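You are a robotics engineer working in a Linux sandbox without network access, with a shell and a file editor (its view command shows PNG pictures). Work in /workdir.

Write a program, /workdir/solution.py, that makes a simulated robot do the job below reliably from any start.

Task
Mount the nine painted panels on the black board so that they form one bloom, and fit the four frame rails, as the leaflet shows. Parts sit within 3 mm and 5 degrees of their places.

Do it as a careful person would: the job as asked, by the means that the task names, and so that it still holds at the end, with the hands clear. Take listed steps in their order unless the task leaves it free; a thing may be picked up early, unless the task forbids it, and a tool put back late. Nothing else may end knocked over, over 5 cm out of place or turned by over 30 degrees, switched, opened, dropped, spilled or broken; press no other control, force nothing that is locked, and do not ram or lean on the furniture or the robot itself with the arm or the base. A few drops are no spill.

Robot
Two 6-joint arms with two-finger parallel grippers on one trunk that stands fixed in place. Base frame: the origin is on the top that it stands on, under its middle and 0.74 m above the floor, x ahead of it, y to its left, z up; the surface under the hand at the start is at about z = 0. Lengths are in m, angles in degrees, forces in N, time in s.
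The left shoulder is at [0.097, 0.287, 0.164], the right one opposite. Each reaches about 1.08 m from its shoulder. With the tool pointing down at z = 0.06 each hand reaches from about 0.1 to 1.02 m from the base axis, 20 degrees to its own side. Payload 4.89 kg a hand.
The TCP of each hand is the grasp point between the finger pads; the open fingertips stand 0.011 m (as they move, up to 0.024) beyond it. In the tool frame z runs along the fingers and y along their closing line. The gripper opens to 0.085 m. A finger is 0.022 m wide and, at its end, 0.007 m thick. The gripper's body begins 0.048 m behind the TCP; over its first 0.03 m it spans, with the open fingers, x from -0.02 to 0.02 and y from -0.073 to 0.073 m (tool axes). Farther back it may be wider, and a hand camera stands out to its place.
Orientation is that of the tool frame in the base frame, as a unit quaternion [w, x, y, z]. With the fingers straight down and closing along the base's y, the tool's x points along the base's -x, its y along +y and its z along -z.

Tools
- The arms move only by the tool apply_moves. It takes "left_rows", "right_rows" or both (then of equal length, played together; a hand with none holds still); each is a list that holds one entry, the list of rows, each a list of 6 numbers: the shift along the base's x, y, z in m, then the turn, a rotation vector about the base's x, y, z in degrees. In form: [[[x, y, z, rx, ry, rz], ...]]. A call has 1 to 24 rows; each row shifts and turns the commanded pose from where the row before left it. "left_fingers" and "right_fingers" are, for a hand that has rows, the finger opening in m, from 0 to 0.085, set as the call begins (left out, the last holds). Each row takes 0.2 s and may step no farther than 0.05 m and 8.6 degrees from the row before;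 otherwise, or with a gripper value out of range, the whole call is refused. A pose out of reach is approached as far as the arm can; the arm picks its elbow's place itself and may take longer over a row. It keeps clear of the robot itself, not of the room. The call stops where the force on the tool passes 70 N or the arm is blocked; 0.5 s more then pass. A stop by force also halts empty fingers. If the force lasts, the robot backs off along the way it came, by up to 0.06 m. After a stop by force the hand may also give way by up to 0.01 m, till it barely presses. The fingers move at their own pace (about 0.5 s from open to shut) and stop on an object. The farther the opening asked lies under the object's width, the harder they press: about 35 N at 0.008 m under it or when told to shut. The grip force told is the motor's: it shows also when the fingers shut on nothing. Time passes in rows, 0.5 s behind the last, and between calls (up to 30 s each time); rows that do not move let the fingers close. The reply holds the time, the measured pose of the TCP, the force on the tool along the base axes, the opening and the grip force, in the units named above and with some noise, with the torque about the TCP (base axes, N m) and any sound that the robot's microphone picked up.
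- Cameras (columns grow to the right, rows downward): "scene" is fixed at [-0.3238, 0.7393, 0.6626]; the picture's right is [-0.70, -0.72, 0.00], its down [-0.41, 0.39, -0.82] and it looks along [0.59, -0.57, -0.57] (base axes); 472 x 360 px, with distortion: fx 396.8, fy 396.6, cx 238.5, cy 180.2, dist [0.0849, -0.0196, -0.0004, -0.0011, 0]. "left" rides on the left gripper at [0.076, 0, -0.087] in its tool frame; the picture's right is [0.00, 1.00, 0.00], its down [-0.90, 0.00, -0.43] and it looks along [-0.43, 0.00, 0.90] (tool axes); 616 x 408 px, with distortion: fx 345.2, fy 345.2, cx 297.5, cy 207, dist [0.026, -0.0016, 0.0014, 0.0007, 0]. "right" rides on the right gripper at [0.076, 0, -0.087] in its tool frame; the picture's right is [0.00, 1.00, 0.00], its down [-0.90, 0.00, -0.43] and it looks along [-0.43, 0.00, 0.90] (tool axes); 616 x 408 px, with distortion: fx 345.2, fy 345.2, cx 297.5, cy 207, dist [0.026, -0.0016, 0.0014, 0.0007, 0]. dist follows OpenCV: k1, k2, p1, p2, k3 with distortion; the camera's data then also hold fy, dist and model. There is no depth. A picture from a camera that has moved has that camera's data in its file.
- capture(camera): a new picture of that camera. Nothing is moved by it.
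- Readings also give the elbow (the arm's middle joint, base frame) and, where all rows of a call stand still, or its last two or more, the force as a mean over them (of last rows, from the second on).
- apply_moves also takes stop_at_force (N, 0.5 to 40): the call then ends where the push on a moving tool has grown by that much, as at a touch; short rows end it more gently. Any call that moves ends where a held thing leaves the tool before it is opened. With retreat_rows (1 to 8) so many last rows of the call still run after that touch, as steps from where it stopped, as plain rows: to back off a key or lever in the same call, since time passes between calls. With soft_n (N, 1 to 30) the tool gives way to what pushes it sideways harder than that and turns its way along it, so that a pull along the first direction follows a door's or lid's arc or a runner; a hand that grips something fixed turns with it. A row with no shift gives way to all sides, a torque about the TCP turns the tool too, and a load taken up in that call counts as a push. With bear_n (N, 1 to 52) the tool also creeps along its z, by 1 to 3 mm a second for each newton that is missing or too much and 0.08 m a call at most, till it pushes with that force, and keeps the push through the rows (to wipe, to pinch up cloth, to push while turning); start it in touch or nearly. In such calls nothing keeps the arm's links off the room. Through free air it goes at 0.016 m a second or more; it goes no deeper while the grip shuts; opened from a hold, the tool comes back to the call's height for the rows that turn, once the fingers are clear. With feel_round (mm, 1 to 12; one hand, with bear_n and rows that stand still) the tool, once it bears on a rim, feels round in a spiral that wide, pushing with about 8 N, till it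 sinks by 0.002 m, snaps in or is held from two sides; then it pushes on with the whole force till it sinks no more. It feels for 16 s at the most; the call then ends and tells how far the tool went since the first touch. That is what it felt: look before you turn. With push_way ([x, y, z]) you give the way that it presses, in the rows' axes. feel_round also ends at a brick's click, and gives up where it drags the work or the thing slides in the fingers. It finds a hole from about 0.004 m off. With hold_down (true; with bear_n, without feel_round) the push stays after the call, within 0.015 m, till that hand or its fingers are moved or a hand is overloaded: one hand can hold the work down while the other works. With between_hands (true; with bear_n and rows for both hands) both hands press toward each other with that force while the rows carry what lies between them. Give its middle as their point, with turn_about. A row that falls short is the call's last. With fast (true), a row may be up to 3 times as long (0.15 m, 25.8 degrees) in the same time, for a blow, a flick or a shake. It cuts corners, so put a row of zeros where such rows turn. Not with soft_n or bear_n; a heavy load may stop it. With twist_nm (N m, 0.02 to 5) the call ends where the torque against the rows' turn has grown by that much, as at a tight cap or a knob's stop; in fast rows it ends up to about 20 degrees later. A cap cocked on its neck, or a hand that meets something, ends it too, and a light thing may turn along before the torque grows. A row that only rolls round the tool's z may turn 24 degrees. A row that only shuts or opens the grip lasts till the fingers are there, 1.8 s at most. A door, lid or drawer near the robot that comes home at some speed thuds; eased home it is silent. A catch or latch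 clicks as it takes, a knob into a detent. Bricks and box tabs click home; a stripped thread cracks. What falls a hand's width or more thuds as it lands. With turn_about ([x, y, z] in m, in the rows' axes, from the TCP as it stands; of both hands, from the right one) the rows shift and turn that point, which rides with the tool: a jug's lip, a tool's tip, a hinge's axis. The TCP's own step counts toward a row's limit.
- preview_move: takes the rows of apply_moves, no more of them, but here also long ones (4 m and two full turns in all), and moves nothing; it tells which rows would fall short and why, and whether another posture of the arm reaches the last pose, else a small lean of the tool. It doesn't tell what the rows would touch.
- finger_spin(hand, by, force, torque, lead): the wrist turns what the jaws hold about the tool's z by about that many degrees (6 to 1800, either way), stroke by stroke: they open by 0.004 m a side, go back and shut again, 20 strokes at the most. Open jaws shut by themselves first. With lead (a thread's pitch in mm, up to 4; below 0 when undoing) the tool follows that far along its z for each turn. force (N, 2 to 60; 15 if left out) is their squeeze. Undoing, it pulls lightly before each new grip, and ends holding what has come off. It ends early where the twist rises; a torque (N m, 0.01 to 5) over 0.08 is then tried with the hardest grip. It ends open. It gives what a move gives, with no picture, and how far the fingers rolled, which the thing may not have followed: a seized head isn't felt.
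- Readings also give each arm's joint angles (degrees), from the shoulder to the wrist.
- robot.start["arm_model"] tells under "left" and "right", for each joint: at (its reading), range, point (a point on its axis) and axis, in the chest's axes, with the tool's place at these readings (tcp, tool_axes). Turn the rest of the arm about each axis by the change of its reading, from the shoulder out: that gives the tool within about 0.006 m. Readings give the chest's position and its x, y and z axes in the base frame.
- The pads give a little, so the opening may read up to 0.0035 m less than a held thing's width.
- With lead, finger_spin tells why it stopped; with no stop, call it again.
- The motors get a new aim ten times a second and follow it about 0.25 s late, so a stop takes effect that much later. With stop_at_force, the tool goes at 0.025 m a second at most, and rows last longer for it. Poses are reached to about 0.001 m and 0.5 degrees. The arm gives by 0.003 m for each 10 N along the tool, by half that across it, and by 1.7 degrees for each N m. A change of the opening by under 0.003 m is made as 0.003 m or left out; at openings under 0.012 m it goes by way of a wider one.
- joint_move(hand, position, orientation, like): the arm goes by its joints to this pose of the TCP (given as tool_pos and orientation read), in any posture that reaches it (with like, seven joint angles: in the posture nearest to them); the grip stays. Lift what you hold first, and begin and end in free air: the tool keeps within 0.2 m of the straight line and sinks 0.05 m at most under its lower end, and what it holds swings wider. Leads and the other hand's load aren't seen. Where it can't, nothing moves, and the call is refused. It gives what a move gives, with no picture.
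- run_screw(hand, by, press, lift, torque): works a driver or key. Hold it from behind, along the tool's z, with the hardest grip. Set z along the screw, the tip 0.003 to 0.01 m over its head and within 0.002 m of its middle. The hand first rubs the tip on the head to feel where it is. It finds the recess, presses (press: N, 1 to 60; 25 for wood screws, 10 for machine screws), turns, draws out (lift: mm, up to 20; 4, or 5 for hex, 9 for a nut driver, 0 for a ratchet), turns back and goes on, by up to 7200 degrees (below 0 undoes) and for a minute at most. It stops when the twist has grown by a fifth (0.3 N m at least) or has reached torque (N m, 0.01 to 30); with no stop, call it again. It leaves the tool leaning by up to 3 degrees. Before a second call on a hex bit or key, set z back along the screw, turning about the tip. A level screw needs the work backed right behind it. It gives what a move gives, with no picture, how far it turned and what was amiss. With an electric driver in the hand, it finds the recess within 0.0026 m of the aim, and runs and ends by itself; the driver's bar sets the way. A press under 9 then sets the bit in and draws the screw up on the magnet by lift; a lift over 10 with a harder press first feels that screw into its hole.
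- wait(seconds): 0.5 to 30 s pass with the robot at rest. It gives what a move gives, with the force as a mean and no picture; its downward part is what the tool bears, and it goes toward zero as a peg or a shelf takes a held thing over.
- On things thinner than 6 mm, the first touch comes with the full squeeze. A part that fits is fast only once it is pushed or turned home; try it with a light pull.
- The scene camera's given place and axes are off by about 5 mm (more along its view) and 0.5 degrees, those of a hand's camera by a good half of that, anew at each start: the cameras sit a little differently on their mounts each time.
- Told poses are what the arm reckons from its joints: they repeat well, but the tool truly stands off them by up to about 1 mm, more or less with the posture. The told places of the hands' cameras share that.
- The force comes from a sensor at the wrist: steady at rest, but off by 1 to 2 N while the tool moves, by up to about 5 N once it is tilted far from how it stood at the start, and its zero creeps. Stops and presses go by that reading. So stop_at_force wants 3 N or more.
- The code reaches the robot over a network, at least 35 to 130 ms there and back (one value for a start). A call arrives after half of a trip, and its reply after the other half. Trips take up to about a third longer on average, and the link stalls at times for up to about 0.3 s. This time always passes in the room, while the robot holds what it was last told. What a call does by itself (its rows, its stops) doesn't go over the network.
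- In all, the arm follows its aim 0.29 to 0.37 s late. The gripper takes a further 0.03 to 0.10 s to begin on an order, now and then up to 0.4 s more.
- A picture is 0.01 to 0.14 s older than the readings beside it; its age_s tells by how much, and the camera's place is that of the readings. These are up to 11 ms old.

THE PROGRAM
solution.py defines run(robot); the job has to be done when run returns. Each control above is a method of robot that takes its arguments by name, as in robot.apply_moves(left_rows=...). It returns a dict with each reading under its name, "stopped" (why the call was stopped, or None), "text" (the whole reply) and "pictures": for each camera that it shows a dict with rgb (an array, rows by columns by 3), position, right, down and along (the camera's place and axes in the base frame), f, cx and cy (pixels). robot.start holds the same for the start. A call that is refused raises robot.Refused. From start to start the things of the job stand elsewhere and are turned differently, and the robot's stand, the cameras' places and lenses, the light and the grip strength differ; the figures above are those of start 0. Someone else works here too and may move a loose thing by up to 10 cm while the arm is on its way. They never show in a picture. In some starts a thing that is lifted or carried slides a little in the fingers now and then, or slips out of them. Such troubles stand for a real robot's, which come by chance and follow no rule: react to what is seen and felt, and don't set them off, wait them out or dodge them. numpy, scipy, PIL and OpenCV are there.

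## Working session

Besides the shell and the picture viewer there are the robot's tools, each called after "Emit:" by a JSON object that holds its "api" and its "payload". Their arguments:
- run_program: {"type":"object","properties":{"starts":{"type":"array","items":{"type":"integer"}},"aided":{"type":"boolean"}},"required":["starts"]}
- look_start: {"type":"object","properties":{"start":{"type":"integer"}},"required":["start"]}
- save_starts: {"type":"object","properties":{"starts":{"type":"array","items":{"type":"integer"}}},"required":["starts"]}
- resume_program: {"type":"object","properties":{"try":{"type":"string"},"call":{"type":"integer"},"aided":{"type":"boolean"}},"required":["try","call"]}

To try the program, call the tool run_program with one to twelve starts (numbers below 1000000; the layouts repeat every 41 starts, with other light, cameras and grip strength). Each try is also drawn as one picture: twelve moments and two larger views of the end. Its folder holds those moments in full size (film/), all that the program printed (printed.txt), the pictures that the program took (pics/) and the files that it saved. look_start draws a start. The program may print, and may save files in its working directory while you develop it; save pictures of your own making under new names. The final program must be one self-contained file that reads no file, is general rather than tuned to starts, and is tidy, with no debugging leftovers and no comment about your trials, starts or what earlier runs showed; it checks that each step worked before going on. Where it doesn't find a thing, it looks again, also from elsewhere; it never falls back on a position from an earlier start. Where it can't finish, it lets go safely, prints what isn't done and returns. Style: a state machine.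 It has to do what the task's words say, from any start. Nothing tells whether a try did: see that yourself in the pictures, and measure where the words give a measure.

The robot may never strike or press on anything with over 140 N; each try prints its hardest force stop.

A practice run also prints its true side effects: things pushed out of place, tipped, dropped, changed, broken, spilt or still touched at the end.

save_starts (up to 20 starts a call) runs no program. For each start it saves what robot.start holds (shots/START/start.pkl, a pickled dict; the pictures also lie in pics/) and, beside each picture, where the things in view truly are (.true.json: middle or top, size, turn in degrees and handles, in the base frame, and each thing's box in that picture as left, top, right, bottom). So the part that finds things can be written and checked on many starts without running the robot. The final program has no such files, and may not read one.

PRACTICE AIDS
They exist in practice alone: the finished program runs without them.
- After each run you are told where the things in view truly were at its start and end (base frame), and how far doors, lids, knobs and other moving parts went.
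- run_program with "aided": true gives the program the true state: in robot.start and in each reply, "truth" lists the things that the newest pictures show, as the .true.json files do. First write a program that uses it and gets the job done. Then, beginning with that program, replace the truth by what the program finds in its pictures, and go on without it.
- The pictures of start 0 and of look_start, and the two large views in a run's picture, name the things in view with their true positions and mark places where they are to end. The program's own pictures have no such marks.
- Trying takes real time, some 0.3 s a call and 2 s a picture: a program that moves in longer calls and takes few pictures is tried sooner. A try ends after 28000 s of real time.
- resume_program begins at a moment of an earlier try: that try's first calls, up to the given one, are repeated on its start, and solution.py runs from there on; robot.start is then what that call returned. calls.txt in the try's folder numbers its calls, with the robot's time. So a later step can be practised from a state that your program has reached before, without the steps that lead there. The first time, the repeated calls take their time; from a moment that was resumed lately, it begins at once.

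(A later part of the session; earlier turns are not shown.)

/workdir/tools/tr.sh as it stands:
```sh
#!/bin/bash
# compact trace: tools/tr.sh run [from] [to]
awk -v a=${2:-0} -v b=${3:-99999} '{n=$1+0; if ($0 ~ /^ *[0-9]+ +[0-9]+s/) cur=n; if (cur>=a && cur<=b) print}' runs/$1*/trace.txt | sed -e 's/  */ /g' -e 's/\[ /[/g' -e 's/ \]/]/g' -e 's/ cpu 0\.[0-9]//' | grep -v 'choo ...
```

```bash
cd /workdir; W=230 bash tools/tr.sh 037_start700 0 60; echo ...; W=200 bash tools/tr.sh 037_start700 320 620
```

```text
 2 18s cpu 9.6 find_board>calibrate missing clock face,panel 4,short rail,long rail,long rail leaflet [array([-0.9, -5.4])]
 10 111s cpu29.0 calibrate>survey missing clock face,panel 4,short rail,long rail
 left [0.071 1.321 1.611] [-0.063 -0.085 -0.044] [332.057 79.77 0.] [0. 0. 0.046]
 right [-0.818 -2.125 -5.425] [-0.133 0.307 -0.059] [332.001 80.203 0.] [0. 0. 0.025]
...
 320 474s check_entry>release slid [0.1 -0. -0.] [0. -0.4 -0.1] rel 0.0055 | off [0.8 -0.2 5.4] [0.1 -0.4 0.1] max 1.0 5.7 err [0.9 0.4 -1.6] 0.4 tilt 0.4/0
 325 480s verify>choose panel 5 err [0.1 0.1 -0.3] 0.2 tilt 0.5/0 | off [0.5 -0.3 -0.3] [-0.4 -0.3 -0.] max 0.7 0.0
 327 480s plan>approach right short rail at [0.251 -0.073 0.011] w 0.018 tilt 0 cost 1.4 open 0.040 out 0.000 rel 0.0055 SEAT
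 327 492s approach>grasp err [0.3 0.3 -0.1] 0.0 tilt 0.0/0
 335 498s grasp>lift w 0.0179 F [-0.1 0.2 0.9]
 341 506s align>insert B [-0.8 -0.2] -0.13 slid [-0.4 -0.6 0.5] [-0.1 0.4 -0.3] rel 0.0055 err [0.2 -0. -1.1] 0.3 tilt 0.6/1
 345 508s insert>check_entry dz 5.6 calls 1 F [0.2 0. -0.3]
 346 509s check_entry>release slid [-0.4 0.2 0.3] [-0.1 -0.3 -0.1] rel 0.0055 | off [0.6 0. 5.3] [0.2 -0. -0.1] max 0.7 5.4 err [0.6 0. -0.7] -0.2 tilt 0.3/1
 352 520s verify>choose right short rail err [0.1 0.2 -0.6] 0.0 tilt 0.4/0 | off [-0.3 -0.2 -0.6] [0.4 -0.2 0.1] max 0.5 -0.3
 356 520s plan>approach right short rail at [0.283 -0.192 0.011] w 0.018 tilt 0 cost 1.4 open 0.040 out 0.000 rel 0.0055 SEAT
 356 526s approach>grasp err [0.3 -0.2 -0.2] -0.2 tilt 0.0/0
 362 532s grasp>lift w 0.0179 F [-0.5 0.2 1.4]
 STOP 366 stopped in row 5 (right hand): the held thing left the tool; the commanded pose is now the measured one
lift: the right arm did not get through: stopped in row 5 (right hand): the held thing left the tool; the commanded pose is now the measured one
 366 535s let_go>choose 
 367 535s choose>seek left short rail try 1
 367 539s cpu 7.3 seek>choose missing | short rail TIPPED2 [0.28 -0.19 0.011] yaw -2 err [0.6 0. -0.] 0.1 tilt 0.0/0 | l[450, 654] l[417, 449] s[361, 34, 267, 469, 286, 209, 13, 279]
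 371 539s cpu 6.3 plan>approach left short rail TIPPED2 at [0.28 -0.19 0.011] w 0.018 tilt 0 cost 1.4 open 0.040 out 0.000 rel 0.0 RELAY [0.38 0.26 0.081]
 371 568s cpu 2.2 approach>grasp err [1.3 -0.4 -0.2] 0.2 tilt 0.0/0
 380 576s grasp>lift w 0.0179 F [-0.4 -0.2 -0.7]
 389 613s hand_over>carry 
 400 622s insert>release dz 1.4 calls 1 F [-2.9 -1.9 9.2]
 405 628s cpu 6.6 plan>approach right short rail TIPPED0 at [0.38 0.26 0.009] w 0.022 tilt 0 cost 1.4 open 0.044 out 0.000 rel 0.0 RELAY [0.38 -0.19 0.079]
 405 637s cpu 2.0 approach>choose err [-0.2 0. -0.4] -0.3 tilt 0.0/90
 411 637s cpu 7.2 plan>approach left short rail TIPPED1 at [0.381 0.26 0.009] w 0.022 tilt 0 cost 1.4 open 0.044 out 0.000 rel 0.0 RELAY [0.38 -0.19 0.079]
 411 663s cpu 2.3 approach>grasp err [0.5 -0.2 -0.3] -0.3 tilt 0.0/90
 420 670s grasp>lift w 0.0221 F [-1.5 -0.1 2.]
 STOP 424 stopped in row 5 (left hand): the held thing left the tool; the commanded pose is now the measured one
lift: the left arm did not get through: stopped in row 5 (left hand): the held thing left the tool; the commanded pose is now the measured one
 424 674s let_go>choose 
 426 674s choose>seek left short rail try 4
 426 678s cpu13.3 seek>choose missing | short rail TIPPED1 [0.37 0.248 0.009] yaw 175 err [0.6 -0.8 0.] -0.2 tilt 0.0/90 | l[450, 654] l[417, 449] s[240, 370, 469, 31, 202, 434, 380, 187]
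 430 678s cpu 7.0 plan>approach left short rail TIPPED1 at [0.37 0.248 0.009] w 0.022 tilt 0 cost 1.8 open 0.044 out 0.000 rel 0.0 RELAY [0.38 -0.19 0.079]
 430 703s cpu 1.9 approach>choose err [5.6 382.6 -2.1] -9.5 tilt 0.0/0
 436 703s cpu 1.6 plan>approach left short rail at [0.419 -0.292 0.011] w 0.018 tilt 0 cost 1.4 open 0.040 out 0.018 rel 0.0055 SEAT
 436 716s approach>grasp err [94.6 -264.6 -8.9] 5.5 tilt 0.0/0
 443 722s grasp>lift w 0.0179 F [-0.3 -0.9 0.6]
 453 742s align>align B [-0.4 -0.8] 0.13 slid [-0.3 1.4 -2.7] [0.1 5.8 -0.4] rel 0.0055 err [-36.7 -62.2 69.1] 5.6 tilt 5.7/90
 457 746s align>insert B [-0.2 -1.] 0.01 slid [-0. -0. 0.3] [0. 0.1 -0.] rel 0.0055 err [-37.4 -64.7 66.3] 5.0 tilt 0.4/90
 461 748s insert>work_in dz 21.4 calls 1 F [-1.7 -1.7 0.1]
 462 763s work_in>check_entry dz 6.6 calls 3 F [-0.5 -0.8 1.3]
 465 766s check_entry>align slid [0.3 -0.5 0.5] [-0.1 -8.7 0.3] rel 0.0055 | off [0.6 11. 0.] [-0.2 -0.7 5.3] max 21.0 1.3 err [-36.7 -54.2 11.] 10.4 tilt 0.7/90
 468 771s align>insert B [0.8 0.5] 0.15 slid [0.1 0. -0.3] [0.1 -0.2 -0.] rel 0.0055 err [-37.3 -54. 67.3] 10.4 tilt 0.9/90
 472 773s insert>work_in dz 12.2 calls 1 F [-0.6 -0.7 -1.1]
 473 800s work_in>check_entry dz -0.7 calls 4 F [0.5 -1.3 -0.2]
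 477 803s check_entry>align slid [1. -0.1 -0.3] [-0.1 -1.6 0.] rel 0.0055 | off [-0.5 7.4 -1.7] [0.4 0.3 3.2] max 13.5 -1.0 err [-37. -56.3 9.3] 8.4 tilt 0.6/90
 480 808s align>insert B [-0.2 0.8] -0.27 slid [0.1 0.3 -1.3] [-0.1 -0.4 -0.2] rel 0.0055 err [-37.4 -56. 68.] 8.4 tilt 0.5/90
 484 810s insert>work_in dz 6.8 calls 1 F [-2.4 -0.1 2.9]
 485 824s work_in>check_entry dz 2.2 calls 3 F [-0.6 -1.4 -0.2]
check_entry: short rail won't go in
 490 827s cpu 1.0 recover>carry 
 493 835s align>insert B [-0.2 0.8] -0.27 slid [-0. -0.7 0.] [-0.2 -0.8 0.3] rel 0.0 err [-19.2 101.5 66.4] -25.3 tilt 0.9/90
 497 838s insert>release dz 1.1 calls 1 F [0.1 -2.5 7.3]
 502 844s plan>approach left short rail at [0.35 0.351 0.011] w 0.018 tilt 0 cost 1.4 open 0.040 out 0.000 rel 0.0055 SEAT
 502 852s cpu 1.9 approach>grasp err [-21.4 103. 2.1] -24.7 tilt 0.0/90
 509 859s grasp>lift w 0.0179 F [0.1 -0.9 0.8]
 516 873s align>align B [-0.2 0.2] -0.25 slid [19.9 -0. 1.1] [0. 0.3 0.] rel 0.0055 err [-55.9 -65.3 65.1] 4.7 tilt 0.1/90
 520 877s align>insert B [-0.4 0.5] -0.22 slid [0. 0.1 0.2] [-0.2 0.3 -0.] rel 0.0055 err [-36.8 -63.9 65.9] 4.8 tilt 0.3/90
 524 880s insert>work_in dz 13.1 calls 1 F [-1.6 -1.3 -1.6]
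 525 904s work_in>check_entry dz -2.6 calls 3 F [0.3 -0.5 1.7]
 528 907s check_entry>align slid [1.3 -0.4 0.9] [0.2 -1.6 0.3] rel 0.0055 | off [-3.3 4.5 -6.6] [-0.2 6.7 3.4] max 12.3 6.0 err [-40.3 -59.2 4.4] 8.2 tilt 6.7/90
 531 912s align>insert B [-0. -1.1] 0.25 slid [-0. 0. -0.] [-0. 0.1 0.] rel 0.003 err [-40.5 -58.9 78.4] 8.3 tilt 6.9/90
 535 914s insert>work_in dz 10.7 calls 1 F [-1.1 -0.5 -0.5]
 536 938s work_in>check_entry dz -0.0 calls 4 F [0.5 1.8 1.1]
 540 941s check_entry>align slid [0.5 -0.2 -0.8] [-0. 0. 0.7] rel 0.003 | off [-1.7 6.7 -0.1] [-0.7 2.2 3.9] max 14.1 4.3 err [-39.3 -58.7 10.9] 9.1 tilt 2.3/90
 543 947s align>insert B [0.3 -0.9] 0.59 slid [0.1 0.5 -9.3] [0.1 -2.3 -0.7] rel 0.0055 err [-38.8 -58.4 80.] 10.2 tilt 0.9/90
 548 949s insert>work_in dz 18.2 calls 1 F [-0.4 0.4 1.6]
 549 962s work_in>check_entry dz 2.4 calls 3 F [1.2 -0.7 0.1]
check_entry: short rail won't go in
 554 966s cpu 1.0 recover>carry 
 557 974s align>insert B [0.3 -0.9] 0.59 slid [0. -0.3 -0.4] [0. -0.1 0.2] rel 0.0 err [-48.9 69.6 66.4] 5.1 tilt 0.1/90
 561 976s insert>release dz 0.4 calls 1 F [1.5 -1.4 6.6]
 566 982s plan>approach left short rail at [0.32 0.319 0.011] w 0.018 tilt 10 cost 2.4 open 0.040 out 0.000 rel 0.003 SEAT
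 566 986s approach>grasp err [-47.9 70.4 2.] 5.1 tilt 0.0/90
 572 991s grasp>lift w 0.0179 F [0.8 -1.2 0.9]
 578 1000s align>insert B [0.2 -1.1] 0.32 slid [-0.3 0.3 1.1] [-0.1 1.4 0.4] rel 0.0055 err [-36.8 -63.4 65.3] 4.6 tilt 1.1/90
 582 1002s insert>work_in dz 13.7 calls 1 F [0.1 0.2 0.5]
 583 1018s work_in>check_entry dz -1.9 calls 3 F [0.5 0.2 1.1]
 586 1021s check_entry>align slid [0.8 0.3 -4.2] [0.1 -2.9 -0.1] rel 0.0055 | off [-2.1 10.5 -2.8] [-0.3 4.4 4.7] max 19.6 5.6 err [-39.6 -54.8 8.2] 10.1 tilt 4.5/90
 589 1026s align>align B [-0.5 0.2] 0.01 slid [-0.6 0.4 4.3] [0.2 1.4 -0.6] rel 0.0055 err [-40.6 -54.6 70.3] 10.7 tilt 5.9/90
 593 1030s align>insert B [-0.5 0.1] -0.19 slid [0.1 -0. -0.1] [0. 0.3 0.] rel 0.003 err [-37.3 -64.5 66.9] 5.1 tilt 0.1/90
 597 1033s insert>work_in dz 12.0 calls 1 F [-0.4 -0.2 2.4]
 598 1057s work_in>check_entry dz 0.8 calls 4 F [0.6 -0.1 1.1]
 602 1060s check_entry>align slid [-0.1 0.1 -0.6] [-0. 2.3 0.2] rel 0.003 | off [-1.8 7.6 0.1] [-0.6 4. 4.2] max 15.6 7.7 err [-38.9 -56.5 11.1] 9.0 tilt 4.0/90
 605 1065s align>insert B [-0.2 0.4] 0.13 slid [0.1 -0.1 -0.] [0. -0.4 0.1] rel 0.0055 err [-39.1 -56.8 73.4] 8.7 tilt 3.5/90
 609 1067s insert>work_in dz 12.5 calls 1 F [0.1 0.1 0.4]
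 610 1089s work_in>check_entry dz 0.9 calls 4 F [2.6 -2.9 2.8]
check_entry: short rail won't go in
 616 1093s cpu 1.0 recover>carry 
 620 1101s align>insert B [-0.2 0.4] 0.13 slid [0. -0.2 0.1] [0.1 0.2 0.1] rel 0.0 err [-19.7 71. 66.] 5.0 tilt 0.4/90
```

```bash
cd /workdir; cat tools/t.py; cat tools/prime.py; cat src/b_models.py
```

```text
import sys; sys.path.insert(0,'/workdir/tools')
import build; open('/workdir/tools/sol.py','w').write(build.source())
from sol import *
from lg import load,bgr,mont
import pickle,json,glob,time,re
np.set_printoptions(precision=3,suppress=True,linewidth=170)
def start(k): return pickle.load(open(f'/workdir/shots/{k}/start.pkl','rb'))
def draw(view,items,scale=1.5,mask=True,others=()):
    im=cv2.cvtColor((view.rgb*view.balance).clip(0,255).astype(np.uint8),cv2.COLOR_RGB2BGR)
    im=cv2.resize(im,None,fx=scale,fy=scale,interpolation=cv2.INTER_CUBIC)
    if mask:
        c,_=cv2.findContours(cv2.resize(view.clear,None,fx=scale,fy=scale).round().astype(np.uint8),cv2.RETR_LIST,cv2.CHAIN_APPROX_SIMPLE); cv2.drawContours(im,c,-1,(0,255,255),1)
    for it in items:
        m,f=it[:2]; ch=unhidden(view,m,f,others)[1]; ch=ch[edge_weights(m,eyes_in(view,f[None]))[0,ch]>0]
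        for u in view.project(m.edge_points[ch],f):
            if np.abs(u).max()<5000: cv2.circle(im,tuple(np.round(((u+.5)*scale-.5)*16).astype(int)),14,(255,0,255),-1,cv2.LINE_AA,4)
        if len(it)>2:
            u=view.project(np.zeros((1,3)),f)[0]*scale
            if np.abs(u).max()<5000: cv2.putText(im,it[2],tuple(u.astype(int)),0,.45,(0,0,0),3); cv2.putText(im,it[2],tuple(u.astype(int)),0,.45,(255,255,255),1)
    return im
SIZES={(round(w*1000),round(d*1000)):(r,c) for r,(x,d) in enumerate(ROWS) for c,(y,w) in enumerate(COLUMNS)}
def tpanel(t): return SIZES[round(t['size'][0]*1000),round(t['size'][1]*1000)],flat_pose(*t['centre'],t['yaw']+90)
PAN,SHORT,LONG=kit_models(); BOARD,CLOCK,LEAF=board_model(),clock_model(),leaflet_model()
def tthing(t):
    n=t['name']; c=t['centre']
    if n=='painted panel': rc,f=tpanel(t); return PAN[rc],f
    if n=='short frame rail': return SHORT,flat_pose(*c,t['yaw'])
    if n=='long frame rail': return LONG,flat_pose(*c,t['yaw'])
    if n=='back board': return BOARD,flat_pose(c[0],c[1],0,t['yaw']+90)
    if n=='poured clock face': return CLOCK,flat_pose(c[0],c[1],0,0)
    if n=='framing leaflet': return LEAF,flat_pose(c[0],c[1],0,t['yaw']+90)
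def tthings(truth): return [x for x in map(tthing,truth) if x]
def views(run,k,cal=None):
    L=load(run); arms={h:Arm(h,start(k)) for h in('left','right')}; V=[]
    if cal: arms['left'].correction,arms['left'].board=pickle.load(open(cal,'rb'))
    for e in L:
        a=arms[e['cam']]; a.opening=e.get('opening',.085); v=View(e['pic'],a); tc=v.table_colour()
        if tc is not None: v.balance=np.float32(TABLE_RGB/tc)
        V.append(v)
    return L,V
def unpack(e):
    e=dict(e)
    if 'pictures' in e: e['pictures']={c:{k:(cv2.imdecode(v,1) if k=='rgb' else v) for k,v in p.items()} for c,p in e['pictures'].items()}
    return e
def runviews(run,only=None):
    """dict call number -> View (with .truth), calibrations read from printed.txt"""
    d=glob.glob(f'/workdir/runs/{run}*')[0]; st,log=pickle.load(open(d+'/log.pkl','rb')); arms={h:Arm(h,st) for h in('left','right')}
    for l in open(d+('/trace.txt' if run>'012' else '/printed.txt')):
        m=re.match(r'\s+(left|right) (\[.*)',l)
        if m and 'none' not in l:
            x=np.array(re.findall(r'-?\d+\.\d*',m[2]),float).reshape(4,3); arms[m[1]].mount=(CAMERA_MOUNT if run>'012' else arms[m[1]].mount)@pose(x[0]/1000,x[1]); arms[m[1]].board=pose(x[2]/1000,x[3])
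    V={}
    for i,(name,kw,e) in enumerate(log,1):
        if 'left_tool_pos' in e:
            for a in arms.values(): a.read(e)
        if name=='capture' and (only is None or i in only):
            a=arms[kw['camera']]; o=arms['left' if a.name=='right' else 'right']
            v=View(unpack(e)['pictures'][a.name],a,np.concatenate([a.links()[:4],o.links(),POST]),0.8*np.r_[LINK_RADII[:4],LINK_RADII,POST_RADII]); tc=v.table_colour()
            if tc is not None: a.balance=TABLE_RGB/tc
            v.balance=np.float32(a.balance); v.truth=e.get('truth'); v.cam=camera_pose(e['pictures'][a.name]); v.tc=tc; v.n=i; V[i]=v
    return V
def sheet(V,items=lambda v:[],cols=3,scale=.85,out='/workdir/v/a.png'):
    ims=[]
    for v in V:
        im=draw(v,items(v),scale); cv2.putText(im,f'{v.n} {v.arm.name}',(6,16),0,.55,(0,0,255),2); ims.append(im)
    mont(ims,cols,1,out)
def plan_view(TT,label='',S=650,y0=None):
    b=[f for m,f in TT if m.name=='board'][0]; y0=b[1,3]+.55
    im=np.full((int(.85*S),int(1.15*S),3),235,np.uint8); px=lambda P:np.c_[(y0-P[:,1])*S,(.78-P[:,0])*S].round().astype(np.int32)
    for y in(.42,-.42): cv2.circle(im,tuple(px(np.array([[.06,y]]))[0]),int(.075*S),(90,90,90),-1)
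    cv2.circle(im,tuple(px(np.zeros((1,2)))[0]),int(.045*S),(90,90,90),-1)
    for m,f in TT:
        for s in m.solids: cv2.polylines(im,[cv2.convexHull(px(s.at(f).corners))],True,(0,0,0),1)
        cv2.putText(im,m.name[-1] if m.patterned else m.name[0],tuple(px(f[None,:2,3])[0]+[-4,4]),0,.45,(0,0,255),1)
    cv2.putText(im,label,(5,20),0,.7,(255,0,0),2); return im
# python3 tools/prime.py RUN CALL [drop]: dev build that starts in the state of that moment
from t import *
import subprocess
run,call=sys.argv[1],int(sys.argv[2]); d=glob.glob(f'/workdir/runs/{run}*')[0]; st,log=pickle.load(open(d+'/log.pkl','rb'))
cal={}
for l in open(d+'/trace.txt'):
    m=re.match(r'\s+(left|right) (\[.*)',l)
    if m and 'none' not in l: cal[m[1]]=np.array(re.findall(r'-?\d+\.\d*',m[2]),float).reshape(4,3).tolist()
things={}
for name,kw,e in log[:call]:
    for t in e.get('truth') or []:
        key=(t['name'],tuple(t['size'])) if 'rail' not in t['name'] else (t['name'],t.get('id',tuple(np.round(np.array(t['centre'][:2])/.002))))
        things[key]=t
fixed=[(m.name,f.tolist()) for m,f in tthings(things.values()) if m in(CLOCK,LEAF)]
panels=[(m.name,f.tolist()) for m,f in tthings(things.values()) if m.name.startswith('panel')]
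subprocess.run(['python3','/workdir/tools/build.py','dev']+sys.argv[3:])
open('/workdir/solution.py','a').write(f'''
def _prime(s):
    S=s.scene
    for a in s.hands.arms:
        x={cal}.get(a.name)
        if x: x=np.array(x); a.mount=CAMERA_MOUNT@pose(x[0]/1000,x[1]); a.board=pose(x[2]/1000,x[3]); S.board.frame=a.board; S.board.missing=False
    for n,f in {fixed}:
        t=S.clock if n=='clock face' else S.leaflet; t.frame=np.array(f); t.missing=False
    for n,f in {panels}:
        p=next(p for p in S.parts if p.model.name==n); p.frame=np.array(f); p.missing=False; seat=next(x for x in S.seats if x.model is p.model)
        if norm(p.frame[:3,3]-(S.board.frame@seat.places[0])[:3,3])<.004: seat.part=p
        else: p.missing=p.tumbled=True
    for p in S.parts[9:]: p.tumbled=True
    return s.survey
_rise=Job.rise
Job.rise=lambda s:(_prime(s),_rise(s))[0]
''')


# ---------------------------------------------------------------- models of the things

# Board frame: x runs from the near row to the far row of the leaflet's top view, y to its left.
BOARD_HALF = np.array([0.107, 0.114])
BOARD_TOP, BLOCK_TOP, PIN_TOP = 0.009, 0.019, 0.031
PINS = BOARD_HALF - 0.009
ROWS = ((0.0555, 0.043), (-0.005, 0.054), (-0.0605, 0.033))         # middle, depth
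COLUMNS = ((0.065, 0.038), (0.005, 0.058), (-0.06, 0.048))          # middle, width
PANEL_HEIGHT, PANEL_WALL = 0.018, 0.0075
RAIL_WIDTH, RAIL_HEIGHT, RAIL_LAP, HOLE_RADIUS = 0.018, 0.022, 0.0185, 0.0035
CLOCK_RADIUS, CLOCK_HEIGHTS = 0.085, (0.03, 0.038)
LEAFLET_HALF, LEAFLET_HEIGHT, LEAFLET_RIDGE = np.array([0.0965, 0.21]), 0.265, 0.043

TABLE_RGB = np.array([140.0, 160.0, 128.0])
BOARD_RGB, BLOCK_RGB, RAIL_RGB = (50, 48, 48), (188, 158, 108), (150, 117, 74)
PAPER_RGB, CLOCK_RGB = (178, 176, 168), (38, 58, 88)
SHADE = 0.62                            # how bright a face is that stands upright
PAINT_BLURS = np.array([0.0007, 0.0012, 0.0019, 0.003])

# The bloom as the leaflet shows it from above, without the gaps: a WebP picture, one pixel a millimetre.
BLOOM = """
@BLOOM@
"""


@dataclass(eq=False)
class Model:
    """What a thing looks like: solids, points on its edges, and coloured points on its faces."""
    name: str
    solids: list
    edge_points: np.ndarray
    edge_ways: np.ndarray
    edge_normals: np.ndarray            # the two faces that meet at each edge point
    skin_points: np.ndarray
    skin_normals: np.ndarray
    skin_colours: np.ndarray            # one set for each of PAINT_BLURS
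    half: np.ndarray
    crease_weight: float = 0.6          # of edges between two faces in view, against outline edges
    patterned: bool = False
    mottle: float = 1.0                 # how far its colours may stray, in clear differences
    turn_range: float = 360.0
    turn_step: float = 12.0
    tipped: list = field(default_factory=list)      # models of the same part on its sides and on its face
    upright: "Model" = None                         # for one of those: the part's usual model,
    turn: np.ndarray = field(default_factory=pose)  # and the turn away from it

    @property
    def kind(self):
        return self.upright or self

    @property
    def is_tipped(self):
        return self.upright is not None


def edge_samples(solid, step, wanted=lambda middle: True, shortest=0.008):
    """Rows of point, direction and the two face normals, along the edges of a solid."""
    rows = []
    for start, end in solid.edges():
        length = norm(end - start)
        on_edge = np.abs(solid.normals @ (start + end) / 2 + solid.offsets) < 1e-6
        if length >= shortest:
            points = start + spread(0.001, length - 0.001, step)[:, None] * unit(end - start)
            rows += [[point, unit(end - start), *solid.normals[on_edge][:2]] for point in points if wanted(point)]
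    return rows


def ring_samples(middle, radius, count):
    return [[middle + point, unit(np.cross(UP, point)), UP, -UP] for point in circle(radius, 0, count)]


def build_model(name, solids, edges, patches, half, **traits):
    """Patches are (points, normal, colour); the colour is one for all, or one for each blur and point."""
    edges = np.array(edges)
    normals = np.vstack([np.broadcast_to(normal, points.shape) for points, normal, _ in patches])
    colours = np.concatenate([np.broadcast_to(colour, (len(PAINT_BLURS),) + points.shape)
                              for points, _, colour in patches], 1)
    return Model(name, solids, edges[:, 0], edges[:, 1], edges[:, 2:], np.vstack([patch[0] for patch in patches]),
                 normals, colour_features(colours), np.array(half), **traits)


def tipped_model(model, turn, edges, patches, **traits):
    """A part's model after a turn onto another face. The edges and patches are those of all its faces."""
    turn = pose(turn=turn).round()
    patches = [(rotate(turn, points), rotate(turn, normal), np.multiply(colour, 1 if normal @ turn[2, :3] else SHADE))
               for points, normal, colour in patches if normal @ turn[2, :3] >= 0]
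    return build_model(model.name, [solid.at(turn) for solid in model.solids], rotate(turn, np.array(edges)), patches,
                       np.abs(rotate(turn, model.half)), upright=model, turn=turn, **traits)


def level_guise(model, frame):
    """Of a part's models the one, with its pose, that shows the part at this pose as most nearly level."""
    options = [(guise, frame @ model.turn @ inverse(guise.turn)) for guise in [model.kind] + model.kind.tipped]
    return min(options, key=lambda option: tilt_of(option[1]))


def panel_model(bloom, row, column):
    """A box with a pocket underneath. The paint at the rim of its face runs down its sides."""
    depth, width = ROWS[row][1], COLUMNS[column][1]
    top, left = (round(1000 * sum(size for _, size in cells)) for cells in (ROWS[:row], COLUMNS[:column]))
    paint = bloom[top:top + round(1000 * depth), left:left + round(1000 * width)]
    half = np.array([depth, width, PANEL_HEIGHT]) / 2
    box = Solid.box(*np.c_[-half, half])

    def face(normal):
        points = grid(*((n * h,) if n else spread(-h + 0.002, h - 0.002, 0.003) for n, h in zip(normal, half)))
        pixels = np.clip((1000 * (half[:2] - points[:, :2]) - 0.5)[:, ::-1], 1, np.array(paint.shape[1::-1]) - 2)
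        return points, normal, [sample(cv2.GaussianBlur(paint, (0, 0), 1000 * blur), pixels) for blur in PAINT_BLURS]

    edges = edge_samples(box, 0.004)
    model = build_model(f"panel {3 * row + column + 1}", [box], edges, [face(UP)], half, patterned=True)
    inner, back = half - [PANEL_WALL, PANEL_WALL, 0], face(-UP)[0]
    edges += edge_samples(Solid.box(*np.c_[-inner, inner]), 0.004, lambda point: point[2] < 1e-4 - half[2])
    patches = [face(normal) for normal in (UP, X_AXIS, -X_AXIS, Y_AXIS, -Y_AXIS)]
    patches.append((back[(np.abs(back) > inner + 0.001).any(1)], -UP, BLOCK_RGB))
    turns = (90 * X_AXIS, -90 * X_AXIS, 90 * Y_AXIS, -90 * Y_AXIS, 180 * X_AXIS)
    model.tipped = [tipped_model(model, turn, edges, patches, patterned=True) for turn in turns]
    return model


def rail_model(name, length, tabs_up):
    """A bar with half-lapped ends; its tabs lie at the top or at the bottom."""
    half = np.array([length, RAIL_WIDTH, RAIL_HEIGHT]) / 2
    shoulder, sides = half[0] - RAIL_LAP, (-half[1], half[1])
    tab_faces = {1: half[2] * tabs_up, -1: -half[2] * (not tabs_up)}        # heights of their tops and bottoms
    body = Solid.box((-shoulder, shoulder), sides, (-half[2], half[2]))
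    tabs = Solid.box((-half[0], half[0]), sides, list(tab_faces.values()))
    edges = edge_samples(body, 0.006, lambda p: abs(p[0]) < shoulder - 1e-4)
    edges += edge_samples(body, 0.002, lambda p: abs(p[0]) > shoulder - 1e-4 and (p[2] > 0) != tabs_up)
    edges += edge_samples(tabs, 0.002, lambda p: abs(p[0]) > shoulder)
    along, ends = spread(-shoulder, shoulder, 0.008), np.outer((-1, 1), half[0] - np.array([0.003, 0.014])).ravel()

    def holes(side):
        middles = grid((0.009 - half[0], half[0] - 0.009), (0,), (tab_faces[side],))
        return sum((ring_samples(middle, HOLE_RADIUS, 14) for middle in middles), [])

    def face(side):
        points = [grid(along, (-0.005, 0, 0.005), (side * half[2],)), grid(ends, (-0.006, 0.006), (tab_faces[side],))]
        return np.vstack(points), side * UP, RAIL_RGB

    def flank(side):
        points = [grid(along, (side * half[1],), (-0.007, 0, 0.007)),
                  grid(ends, (side * half[1],), tab_faces[-1] + np.array([0.003, 0.008]))]
        return np.vstack(points), side * Y_AXIS, RAIL_RGB

    traits = dict(turn_range=180.0, turn_step=3.0)
    model = build_model(name, [body, tabs], edges + holes(1), [face(1)], half, **traits)
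    model.tipped = [tipped_model(model, 90 * side * X_AXIS, edges, [flank(side)], **traits) for side in (-1, 1)]
    model.tipped.append(tipped_model(model, 180 * X_AXIS, edges + holes(-1), [face(-1)], **traits))
    return model


def board_model():
    slab = Solid.box(*np.c_[-BOARD_HALF, BOARD_HALF], (0, BOARD_TOP))
    blocks = []
    for (x, depth), (y, width) in itertools.product(ROWS, COLUMNS):
        half = np.array([depth, width]) / 2 - PANEL_WALL
        levels = ((half, BOARD_TOP), (half, BLOCK_TOP - 0.0035), (half - 0.0025, BLOCK_TOP))
        blocks.append(Solid.around(np.vstack([grid(*np.c_[-h, h], (z,)) for h, z in levels]) + [x, y, 0]))
    pins = [Solid.around(np.vstack([circle(0.003, z, 8) for z in (BOARD_TOP, PIN_TOP)]) + [x, y, 0])
            for x, y in grid(*np.c_[-PINS, PINS])]
    cleats = [Solid.box((s * 0.1075, s * 0.1235), (y - 0.015, y + 0.015), (0, 0.007))
              for s in (-1, 1) for y in (-0.0685, 0.0685)]
    cleats += [Solid.box((-0.015, 0.015), (s * 0.1145, s * 0.1305), (0, 0.007)) for s in (-1, 1)]
    edges = edge_samples(slab, 0.008, shortest=0.1) + sum((edge_samples(block, 0.005) for block in blocks), [])
    points = grid(*(spread(-h, h, 0.012) for h in BOARD_HALF), (BLOCK_TOP - 0.0005,))
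    to_block = np.min([block.distance(points) for block in blocks], 0)
    patches = [(points[to_block < 0] + 0.0005 * UP, UP, BLOCK_RGB),
               (points[to_block > 0.008] * [1, 1, 0] + BOARD_TOP * UP, UP, BOARD_RGB)]
    return build_model("board", [slab] + blocks + pins + cleats, edges, patches, np.r_[BOARD_HALF, BOARD_TOP],
                       crease_weight=0.0, patterned=True, turn_step=5.0)


def clock_model():
    """The raised clock face of the neighbouring kit, which may overhang a rail."""
    low, high = CLOCK_HEIGHTS
    disc = Solid.around(np.vstack([circle(CLOCK_RADIUS + 0.001, z, 24) for z in (low, high)]))
    puck = Solid.around(np.vstack([circle(0.042, z, 12) for z in (0, low)]))
    patches = [(np.vstack([circle(0.078, high, 24), circle(0.064, high, 24)]), UP, CLOCK_RGB),
               (circle(0.015, high, 8), UP, (112, 122, 122))]
    return build_model("clock face", [disc, puck], ring_samples(high * UP, CLOCK_RADIUS, 60), patches,
                       (CLOCK_RADIUS, CLOCK_RADIUS, high), mottle=2.2, turn_range=1.0)


def leaflet_model():
    """A card that leans back from its front edge, which lies towards -x."""
    depth, width = LEAFLET_HALF
    tent = Solid.around(np.vstack([grid((-depth, depth), (-width, width), (0,)),
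                                   grid((LEAFLET_RIDGE, depth), (-width, width), (LEAFLET_HEIGHT,))]))
    slope = unit(np.array([LEAFLET_RIDGE + depth, 0, LEAFLET_HEIGHT]))
    facing = np.cross(slope, [0, 1, 0])
    on_face = lambda ups, ys: np.array([[-depth, y, 0] + up * slope for up, y in grid(ups, ys)])
    along, ups = spread(-width, width, 0.015), spread(0, 0.12, 0.015)
    edges = [[point, (0, 1, 0), facing, -UP] for point in on_face((0,), along)]
    edges += [[point, slope, facing, -facing] for point in on_face(ups, (-width, width))]
    patches = [(on_face((0.008,), along), facing, PAPER_RGB),
               (on_face(ups, (-width + 0.007, width - 0.007)), facing, PAPER_RGB),
               (grid((-depth - 0.012,), along, (0,)), UP, TABLE_RGB),
               (grid((-depth - 0.005, -depth + 0.01), (-width - 0.015, width + 0.015), (0,)), UP, TABLE_RGB)]
    return build_model("leaflet", [tent], edges, patches, (depth, width, LEAFLET_HEIGHT), turn_step=3.0)


def kit_models():
    """The nine panels by row and column, and the two kinds of rail."""
    picture = cv2.imdecode(np.frombuffer(base64.b64decode(BLOOM), np.uint8), cv2.IMREAD_COLOR)
    bloom = picture[..., ::-1].astype(np.float32)
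    panels = {cell: panel_model(bloom, *cell) for cell in itertools.product(range(3), repeat=2)}
    return panels, rail_model("short rail", 2 * BOARD_HALF[0], False), rail_model("long rail", 2 * BOARD_HALF[1], True)
```

```bash
cd /workdir; cat src/c_vision.py
```

```text
# ---------------------------------------------------------------- vision

def sample(image, pixels):
    """Image values at pixel positions of any shape; zero outside."""
    flat = np.asarray(pixels, np.float32).reshape(-1, 2)
    padded = np.pad(flat, ((0, -len(flat) % 1024 if len(flat) else 1024), (0, 0))).reshape(-1, 1024, 2)
    values = cv2.remap(image, padded, None, cv2.INTER_LINEAR)
    return values.reshape((-1,) + image.shape[2:])[:len(flat)].reshape(pixels.shape[:-1] + image.shape[2:])


def colour_features(rgb):
    """Log brightness and two axes of chromaticity, scaled so that one is a clear difference."""
    rgb = np.asarray(rgb, np.float32)
    red, green, blue = np.moveaxis(rgb, -1, 0)
    total = red + green + blue + 45
    return np.stack([np.log(total) / 0.3, (red - green) / total / 0.07,
                     (red + green - 2 * blue) / total / 0.13], -1).astype(np.float32)


def finger_solids(opening):
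    """Pads and links of the fingers in the tool frame, as the hand camera sees them."""
    tip, inner = tip_reach(opening), opening / 2
    solids = []
    for side in (-1, 1):
        slab = lambda x, ys, z: grid((-x, x), side * np.array(ys), (z,))
        solids += [Solid.around(np.vstack([slab(0.011, (inner, inner + 0.007), z) for z in (tip, tip - 0.0375)])),
                   Solid.around(np.vstack([slab(0.008, (inner + 0.007, inner + 0.0135), tip - 0.006),
                                           slab(0.008, (inner, inner + 0.016), tip - 0.04)])),
                   Solid.around(np.vstack([slab(0.015, (inner, inner + 0.014), tip - 0.037),
                                           slab(0.015, (inner + 0.02, inner + 0.034), tip - 0.044),
                                           slab(0.02, (0.008 + inner / 4, 0.07), -0.055)]))]
    return solids


class View:
    """One picture of a hand camera, undistorted, with the layers that the fitting reads."""

    def __init__(self, picture, arm, links=np.zeros((0, 2, 3)), link_radii=np.zeros(0)):
        self.arm = arm
        self.links, self.link_radii = links, link_radii
        self.tool, self.opening = arm.pose, arm.opening
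        self.lens = np.array([[picture["f"], 0, picture["cx"]], [0, picture["fy"], picture["cy"]], [0, 0, 1]])
        raw = np.asarray(picture["rgb"], np.float32)
        maps = cv2.initUndistortRectifyMap(self.lens, np.array(picture["dist"], float), None, self.lens,
                                           raw.shape[1::-1], cv2.CV_32FC1)
        self.rgb = cv2.remap(raw, *maps, cv2.INTER_CUBIC, borderMode=cv2.BORDER_REPLICATE).clip(0, 255)
        self.balance = np.ones(3, np.float32)
        self.clear = self.finger_mask()
        self.layers = {}

    @property
    def frame(self):
        return self.tool @ self.arm.mount

    def project(self, points, frames=np.eye(4)):
        """Pixels of points that are given in one frame, or in each of a stack of frames."""
        matrices = (self.lens @ (inverse(self.frame) @ frames)[..., :3, :]).astype(np.float32)
        rays = np.float32(points) @ np.swapaxes(matrices[..., :3], -1, -2) + matrices[..., None, :, 3]
        return rays[..., :2] / np.maximum(rays[..., 2:], 1e-3)

    def finger_mask(self):
        """One where the picture shows the scene, zero on the fingers and the border."""
        mask = np.zeros(self.rgb.shape[:2], np.float32)
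        mask[3:-3, 3:-3] = 1
        for solid in finger_solids(self.opening):
            outline = cv2.convexHull(self.project(solid.corners, self.tool)).round().astype(np.int32)
            cv2.fillConvexPoly(mask, outline, 0)
            cv2.polylines(mask, [outline], True, 0, 7 if self.arm.board is not None else 25)
        return mask

    def cover(self, solid):
        """Lets what shows of this solid count next to nothing, since parts may lie under it."""
        if apply(inverse(self.frame), solid.corners)[:, 2].min() > 0.02:
            outline = cv2.convexHull(self.project(solid.corners)).round().astype(np.int32)
            self.clear = np.minimum(self.clear, cv2.fillConvexPoly(np.ones_like(self.clear), outline, 0.02))

    def table_colour(self):
        """Median colour of the bare table, or None where too little of it shows."""
        pixels = cv2.blur(self.rgb, (5, 5))[self.clear > 0][::7]
        features, table = colour_features(pixels), colour_features(TABLE_RGB)
        chosen = (norm(features[:, 1:] - table[1:]) < 1.0) & (np.abs(features[:, 0] - table[0]) < 2.0)
        if chosen.mean() < 0.15:
            return None
        middle = np.median(features[chosen], 0)
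        return np.median(pixels[chosen & (norm((features - middle) * [0.5, 2, 2]) < 1)], 0)

    def layer(self, kind, blur):
        """Colour features, or strength and doubled direction of edges, blurred by about so many pixels."""
        level = int(np.clip(round(2 * np.log2(max(blur, 0.1))), -1, 8))
        if (kind, level) not in self.layers:
            sigma = 2 ** (level / 2)
            rgb = self.rgb * self.balance
            if kind == "colour":
                result = colour_features(cv2.GaussianBlur(rgb, (0, 0), sigma))
            else:
                soft = np.sqrt(cv2.GaussianBlur(rgb, (0, 0), 0.8) + 10)
                dx, dy = (cv2.Sobel(soft, cv2.CV_32F, *order) / 8 for order in ((1, 0), (0, 1)))
                xx, yy, xy = dot(dx, dx), dot(dy, dy), dot(dx, dy)
                result = np.dstack([xx - yy, 2 * xy]) / (xx + yy + 0.25 ** 2)[..., None]
                result = cv2.GaussianBlur(result, (0, 0), sigma) * np.float32(np.hypot(1, sigma / 1.3))
            self.layers[kind, level] = result
        return self.layers[kind, level]

    def pixels_per_metre(self, point):
        return self.lens[0, 0] / norm(point - self.frame[:3, 3])

    def sees(self, points, solids=()):
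        """Which points, given in the base frame, lie in the picture and are not hidden."""
        eye = self.frame[:3, 3]
        seen = sample(self.clear, self.project(points)) > 0.99
        seen[seen] = in_sight(np.broadcast_to(eye, points[seen].shape), points[seen], self.links, self.link_radii)
        for solid in solids:
            seen[seen] = ~solid.hides(points[seen], eye)
        return seen


def in_sight(eyes, points, links, radii):
    """Which lines of sight pass all the robot's links."""
    return (segment_distances(np.stack([eyes, points], 1), links) > radii).all(1)


def eyes_in(view, frames):
    """The camera's place in each of a stack of frames."""
    return np.einsum("nji,nj->ni", frames[:, :3, :3], view.frame[:3, 3] - frames[:, :3, 3])


def facing(eyes, points, normals):
    return eyes @ normals.T > dot(points, normals)


def edge_weights(model, eyes):
    first, second = (facing(eyes, model.edge_points, model.edge_normals[:, i]) for i in (0, 1))
    return (first ^ second) + model.crease_weight * (first & second)


def unhidden(view, model, frame, others):
    """Which skin points and edge points no solid hides, be it the model's own or another."""
    solids = [solid.at(frame) for solid in model.solids] + list(others)
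    eye = view.frame[:3, 3]
    result = []
    for points in (apply(frame, model.skin_points), apply(frame, model.edge_points)):
        hidden = [solid.hides(points, eye) for solid in solids]
        result.append(np.flatnonzero(~np.any(hidden, 0)))
    return result


def colour_match(view, model, frames, blur, chosen):
    """For each pose: likeness of the colours, correlation of the pattern, and the share in view."""
    points = model.skin_points[chosen]
    pixels = view.project(points, frames)
    squareness = np.clip(dot(unit(eyes_in(view, frames)[:, None] - points), model.skin_normals[chosen]) / 0.3, 0, 1)
    weights = sample(view.clear, pixels)
    shown = dot(weights > 0.01, squareness) / np.maximum(squareness.sum(1), 0.08 * len(points))
    weights = weights * squareness
    weights = (weights / (weights.sum(1, keepdims=True) + 1e-6))[..., None].astype(np.float32)
    scale = view.pixels_per_metre(frames[:, :3, 3].mean(0))
    seen = sample(view.layer("colour", blur * scale), pixels)
    wanted = model.skin_colours[np.abs(PAINT_BLURS - np.hypot(blur, 1 / scale)).argmin(), chosen]
    misfit = seen - wanted
    mean = lambda shares, values: (np.swapaxes(shares, 1, 2) @ values) / (shares.sum(1, keepdims=True) + 1e-6)
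    allowed = np.float32([2.0, 0.3, 0.3]) + np.float32([0, 0.12, 0.12]) * np.abs(wanted.mean(0))
    misfit -= np.clip(mean(weights / (1 + np.maximum(misfit[..., :1], 0) ** 2), misfit), -allowed, allowed)
    glint = np.clip(misfit[..., :1] - 0.5, 0, 1) * (dot(misfit[..., 1:], wanted[:, 1:]) < 0)[..., None]
    closeness = 1 / (1 + dot(misfit, misfit) / model.mottle ** 2)[..., None]
    likeness = mean(weights * (1 - 0.7 * glint), closeness)[:, 0, 0]
    if not model.patterned:
        return likeness, likeness, shown
    trust = weights * np.sqrt(closeness) * (1 - 0.95 * glint)
    seen, wanted = seen - mean(trust, seen), wanted - mean(trust, wanted)
    products = [dot(trust[..., 0], dot(a, b)) for a, b in ((seen, wanted), (seen, seen), (wanted, wanted))]
    return likeness, products[0] / np.sqrt((products[1] + 0.01) * (products[2] + 0.01)), shown


def edge_match(view, model, frames, blur, chosen):
    """For each pose: how well edges in the picture run along the model's, from -1 to about 1."""
    points = model.edge_points[chosen]
    pixels = view.project(points, frames)
    ways = unit(view.project(points + 0.002 * model.edge_ways[chosen], frames) - pixels)
    weights = sample(view.clear, pixels) * edge_weights(model, eyes_in(view, frames))[:, chosen]
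    seen = sample(view.layer("edge", blur * view.pixels_per_metre(frames[:, :3, 3].mean(0))), pixels)
    agreement = seen[..., 0] * (ways[..., 1] ** 2 - ways[..., 0] ** 2) - seen[..., 1] * 2 * ways[..., 0] * ways[..., 1]
    return dot(weights, np.minimum(agreement, 1)) / (weights.sum(1) + 2)


def match(view, model, frames, blur, chosen, least_shown=0.6):
    """Score, up to about one, of each pose of the model in the picture."""
    likeness, pattern, shown = colour_match(view, model, frames, blur, chosen[0])
    edges = edge_match(view, model, frames, blur, chosen[1])
    return (0.35 * likeness + 0.3 * pattern + 0.35 * edges) * np.minimum(1, shown / least_shown)


def thinned(indices, count):
    return np.random.default_rng(0).permutation(indices)[:count]


def nudged(frame, steps):
    """The pose moved by steps of (shift, turn), in its own axes."""
    return frame @ pose(steps[..., :3], steps[..., 3:])


def refine(view, model, frame, leeway, others=(), least_shown=0.6, blurs=(0.003, 0.0016, 0.0008), tries=100):
    """Best pose near a guess, by sampling ever closer round it; leeway is per axis of the model."""
    random = np.random.default_rng(0)
    leeway = np.array(leeway, float)
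    middle, scatter = np.zeros(6), np.diag(leeway ** 2)
    for blur in blurs:
        chosen = [thinned(indices, 140) for indices in unhidden(view, model, nudged(frame, middle), others)]
        if min(map(len, chosen)) < 8:
            return frame, 0.0
        scatter += np.diag(np.minimum(leeway, blur * np.r_[1, 1, 1, np.full(3, 50 / norm(model.half))]) ** 2) / 4
        for _ in range(4):
            steps = random.multivariate_normal(middle, scatter, tries, method="eigh")
            steps[0] = middle
            scores = match(view, model, nudged(frame, steps), blur, chosen, least_shown)
            order = np.argsort(0.004 * dot(steps, steps / (leeway ** 2 + 1e-12)) - scores)[:tries // 6]
            offsets = steps[order] - middle
            scatter = 0.25 * scatter + 0.75 * offsets.T @ offsets / len(order)
            middle = steps[order[:tries // 10]].mean(0)
    frame = nudged(frame, middle)
    return frame, float(match(view, model, frame[None], blurs[-1], chosen, least_shown)[0])


def measure_edges(view, model, frame, reach, others=()):
    """Edges in the picture within reach (pixels) of the model's: model points, pixels, normals, weights."""
    chosen = unhidden(view, model, frame, others)[1]
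    weights = edge_weights(model, eyes_in(view, frame[None]))[0, chosen]
    points = model.edge_points[chosen]
    pixels = view.project(points, frame)
    ways = unit(view.project(points + 0.002 * model.edge_ways[chosen], frame) - pixels)
    normals = ways[:, ::-1] * [1, -1]
    offsets = np.arange(-reach - 1, reach + 1.01, 0.25)
    spots = (pixels[:, None, None] + offsets[:, None, None] * normals[:, None, None]
             + np.arange(-2, 3)[:, None] * ways[:, None, None])
    profiles = sample(view.rgb, spots).mean(2)
    slopes = norm(profiles[:, 6:] - profiles[:, :-6])
    offsets = offsets[3:-3]
    best = (slopes * np.exp(-0.5 * (offsets / reach) ** 2))[:, 1:-1].argmax(1) + 1
    near = np.abs(np.arange(len(offsets)) - best[:, None]) <= 5
    strength = (slopes * near).max(1)
    peak = np.maximum(slopes - 0.6 * strength[:, None], 0) * near + 1e-9
    found = peak @ offsets / peak.sum(1)
    good = (weights > 0) & (strength > 7) & (np.abs(found) < reach - 0.4)
    good &= sample(view.clear, spots[:, ::4, 2]).min(1) > 0.99
    weights = weights * np.minimum(1, strength / 30)
    return points[good], (pixels + found[:, None] * normals)[good], normals[good], weights[good]


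def edge_misfit(view, camera, frame, edges):
    """Weighted distances, in pixels, from the model's edges to the measured ones."""
    points, pixels, normals, weights = edges
    rays = apply(inverse(camera) @ frame, points) @ view.lens.T
    return weights * dot(rays[:, :2] / rays[:, 2:] - pixels, normals)


def solve_robustly(misfit, leeway):
    """Parameters that minimise a misfit in pixels with outliers, each held loosely to zero."""
    def terms(values):
        errors = misfit(values * leeway)
        return np.r_[np.sign(errors) * np.sqrt(np.log1p((errors / 0.5) ** 2)), values]
    return least_squares(terms, np.zeros(len(leeway)), method="lm", max_nfev=25 * len(leeway)).x * leeway


def polish(view, model, frame, leeway, others=()):
    """The pose made exact on the edges of the picture."""
    steps = np.zeros(6)
    for reach in (3.0, 2.0):
        edges = measure_edges(view, model, nudged(frame, steps), reach, others)
        steps = solve_robustly(lambda s: edge_misfit(view, view.frame, nudged(frame, s), edges), np.array(leeway))
    return nudged(frame, steps)


def search(view, model, places, turns=None, keep=3, least_shown=0.6):
    """Likely upright poses of the model, best first, with its origin at any of the places."""
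    if turns is None:
        turns = np.arange(0, model.turn_range, model.turn_step)
    everything = np.arange(len(model.skin_points)), np.arange(len(model.edge_points))
    turned = pose(turn=turns[:, None] * UP)
    frames = np.tile(turned, (len(places), 1, 1))
    frames[:, :3, 3] = np.repeat(places, len(turns), 0)
    if not len(frames):
        return []
    likeness, _, shown = colour_match(view, model, frames, 0.003, thinned(everything[0], 14))
    frames = frames[np.argsort(-likeness * np.minimum(1, shown / least_shown))[:2500]]
    scores = match(view, model, frames, 0.003, [thinned(indices, 70) for indices in everything], least_shown)
    return best_apart(model, frames, scores, keep, 0.6 * model.half[:2].min() + 0.008)


def best_apart(model, frames, scores, keep, apart):
    """So many of the best poses, no two of them alike."""
    corners, found = np.diag(model.half * [1, 1, 0]), []
    while len(found) < keep and scores.max() > 0.3:
        found.append(frames[scores.argmax()])
        scores = np.where(norm(apply(frames, corners) - apply(found[-1], corners)).max(1) < apart, 0, scores)
    return found


def slide_along(view, model, frame, others, least_shown):
    """The pose of a long thing, shifted along its length to where its ends fit best."""
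    steps = np.outer(np.arange(-0.06, 0.06, 0.0015), np.eye(6)[0])
    chosen = unhidden(view, model, frame, others)
    if min(map(len, chosen)) < 8:
        return frame
    return nudged(frame, steps[match(view, model, nudged(frame, steps), 0.0012, chosen, least_shown).argmax()])


def with_ends(view, model, frame, score, others, telling=min):
    """The score of a long thing's fit, as far as its ends bear it out; an end that is hidden doesn't count."""
    chosen, axis = unhidden(view, model, frame, others)[1], model.half[:2].argmax()
    nearby = nudged(frame, np.outer(np.linspace(-0.002, 0.002, 9), np.eye(6)[axis]))
    scores = []
    for side in (-1, 1):
        at_end = side * model.edge_points[:, axis] > model.half[axis] - 1.3 * RAIL_LAP
        end = chosen[at_end[chosen]]
        if len(end) > at_end.sum() / 4:
            in_picture = view.sees(apply(frame, model.edge_points[end])).mean() > 0.9
            scores.append(in_picture * edge_match(view, model, nearby, 0.0008, end).max())
    return min(score, (score + telling(scores, default=0.0) + 0.1) / 2)


def laid_flat(view, model, frame):
    """The pose flat on the table that looks most like this one in the picture."""
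    eye, top = view.frame[:3, 3], apply(frame, model.half * UP)[0]
    x, y, _ = eye + (top - eye) * (eye[2] - 2 * model.half[2]) / (eye[2] - top[2])
    return flat_pose(x, y, model.half[2], yaw_of(frame))


def edge_evidence(view, model, frame, others=()):
    """Length, in pixels, of the model's edges that the picture bears out, less a share of those it doesn't."""
    shown = unhidden(view, model, frame, others)[1]
    shown = shown[sample(view.clear, view.project(model.edge_points[shown], frame)) > 0.99]
    spans = lambda points: edge_spans(view, model, frame, points)
    points, pixels, _, weights = measure_edges(view, model, frame, 2.5, others)
    hits = np.minimum(1, 2 * weights) * np.exp(-(norm(pixels - view.project(points, frame)) / 1.2) ** 2)
    expected = edge_weights(model, eyes_in(view, frame[None]))[0, shown] ** 2
    return hits @ spans(points) - 0.35 * expected @ spans(model.edge_points[shown])


def edge_spans(view, model, frame, points):
    """The length in the picture for which each of these edge points stands."""
    distances = norm(points[:, None] - model.edge_points)
    ways = model.edge_ways[distances.argmin(1)]
    steps = np.where((distances > 1e-6) & (np.abs(ways @ model.edge_ways.T) > 0.8), distances, 1).min(1)
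    return norm(view.project(points + np.minimum(steps, 0.006)[:, None] * ways, frame) - view.project(points, frame))


def find_in_hand(view, model, first, last):
    """A held part's pose in the tool frame, and its score. It may have slid and swung between the pads."""
    view = copy.copy(view)
    view.clear = np.pad(np.ones_like(view.clear[3:-3, 3:-3]), 3)        # the fingers hide nothing between them
    closing = np.abs(first[1, :3]).round()
    leeway = lambda slide, swing: np.r_[np.where(closing, 0.001, slide), np.where(closing, swing, 0.5)]
    ahead, down, swing = grid(np.arange(-0.024, 0.025, 0.003), np.arange(-0.003, 0.013, 0.003), range(-36, 37, 4)).T
    pads = np.array([0, 0, tip_reach(view.opening) - 0.008])
    frames = view.tool @ pose(np.c_[ahead, 0 * ahead, down] + pads, np.outer(swing, (0, 1, 0))) @ pose(-pads) @ first
    ends = grid((-model.half[0], model.half[0]), (0,), model.half[2:])
    frames = frames[sample(view.clear, view.project(ends, frames)).max(1) > 0]
    chosen = [thinned(np.arange(len(points)), 140) for points in (model.skin_points, model.edge_points)]
    guesses = []
    if len(frames):
        guesses += best_apart(model, frames, match(view, model, frames, 0.0016, chosen, 0.35), 3, 0.008)
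        guesses += best_apart(model, frames, edge_match(view, model, frames, 0.0012, chosen[1]), 4, 0.006)

    def fit(guess, room, odds):
        frame, score = refine(view, model, guess, room, least_shown=0.35, blurs=(0.0012, 0.0006))
        frame = polish(view, model, frame, room / 2)
        odds -= 2 * gap_between(view.tool @ first, frame)[1]        # a wide swing may have the same outline as none
        return edge_evidence(view, model, frame) + 300 * score + odds, frame, score

    fits = [fit(view.tool @ last, leeway(0.0012, 1.5), 60), fit(view.tool @ last, leeway(0.004, 4), 30)]
    fits += [fit(guess, leeway(0.002, 3), 0) for guess in guesses]
    _, frame, score = max(fits, key=lambda each: each[0])
    return inverse(view.tool) @ frame, score
```

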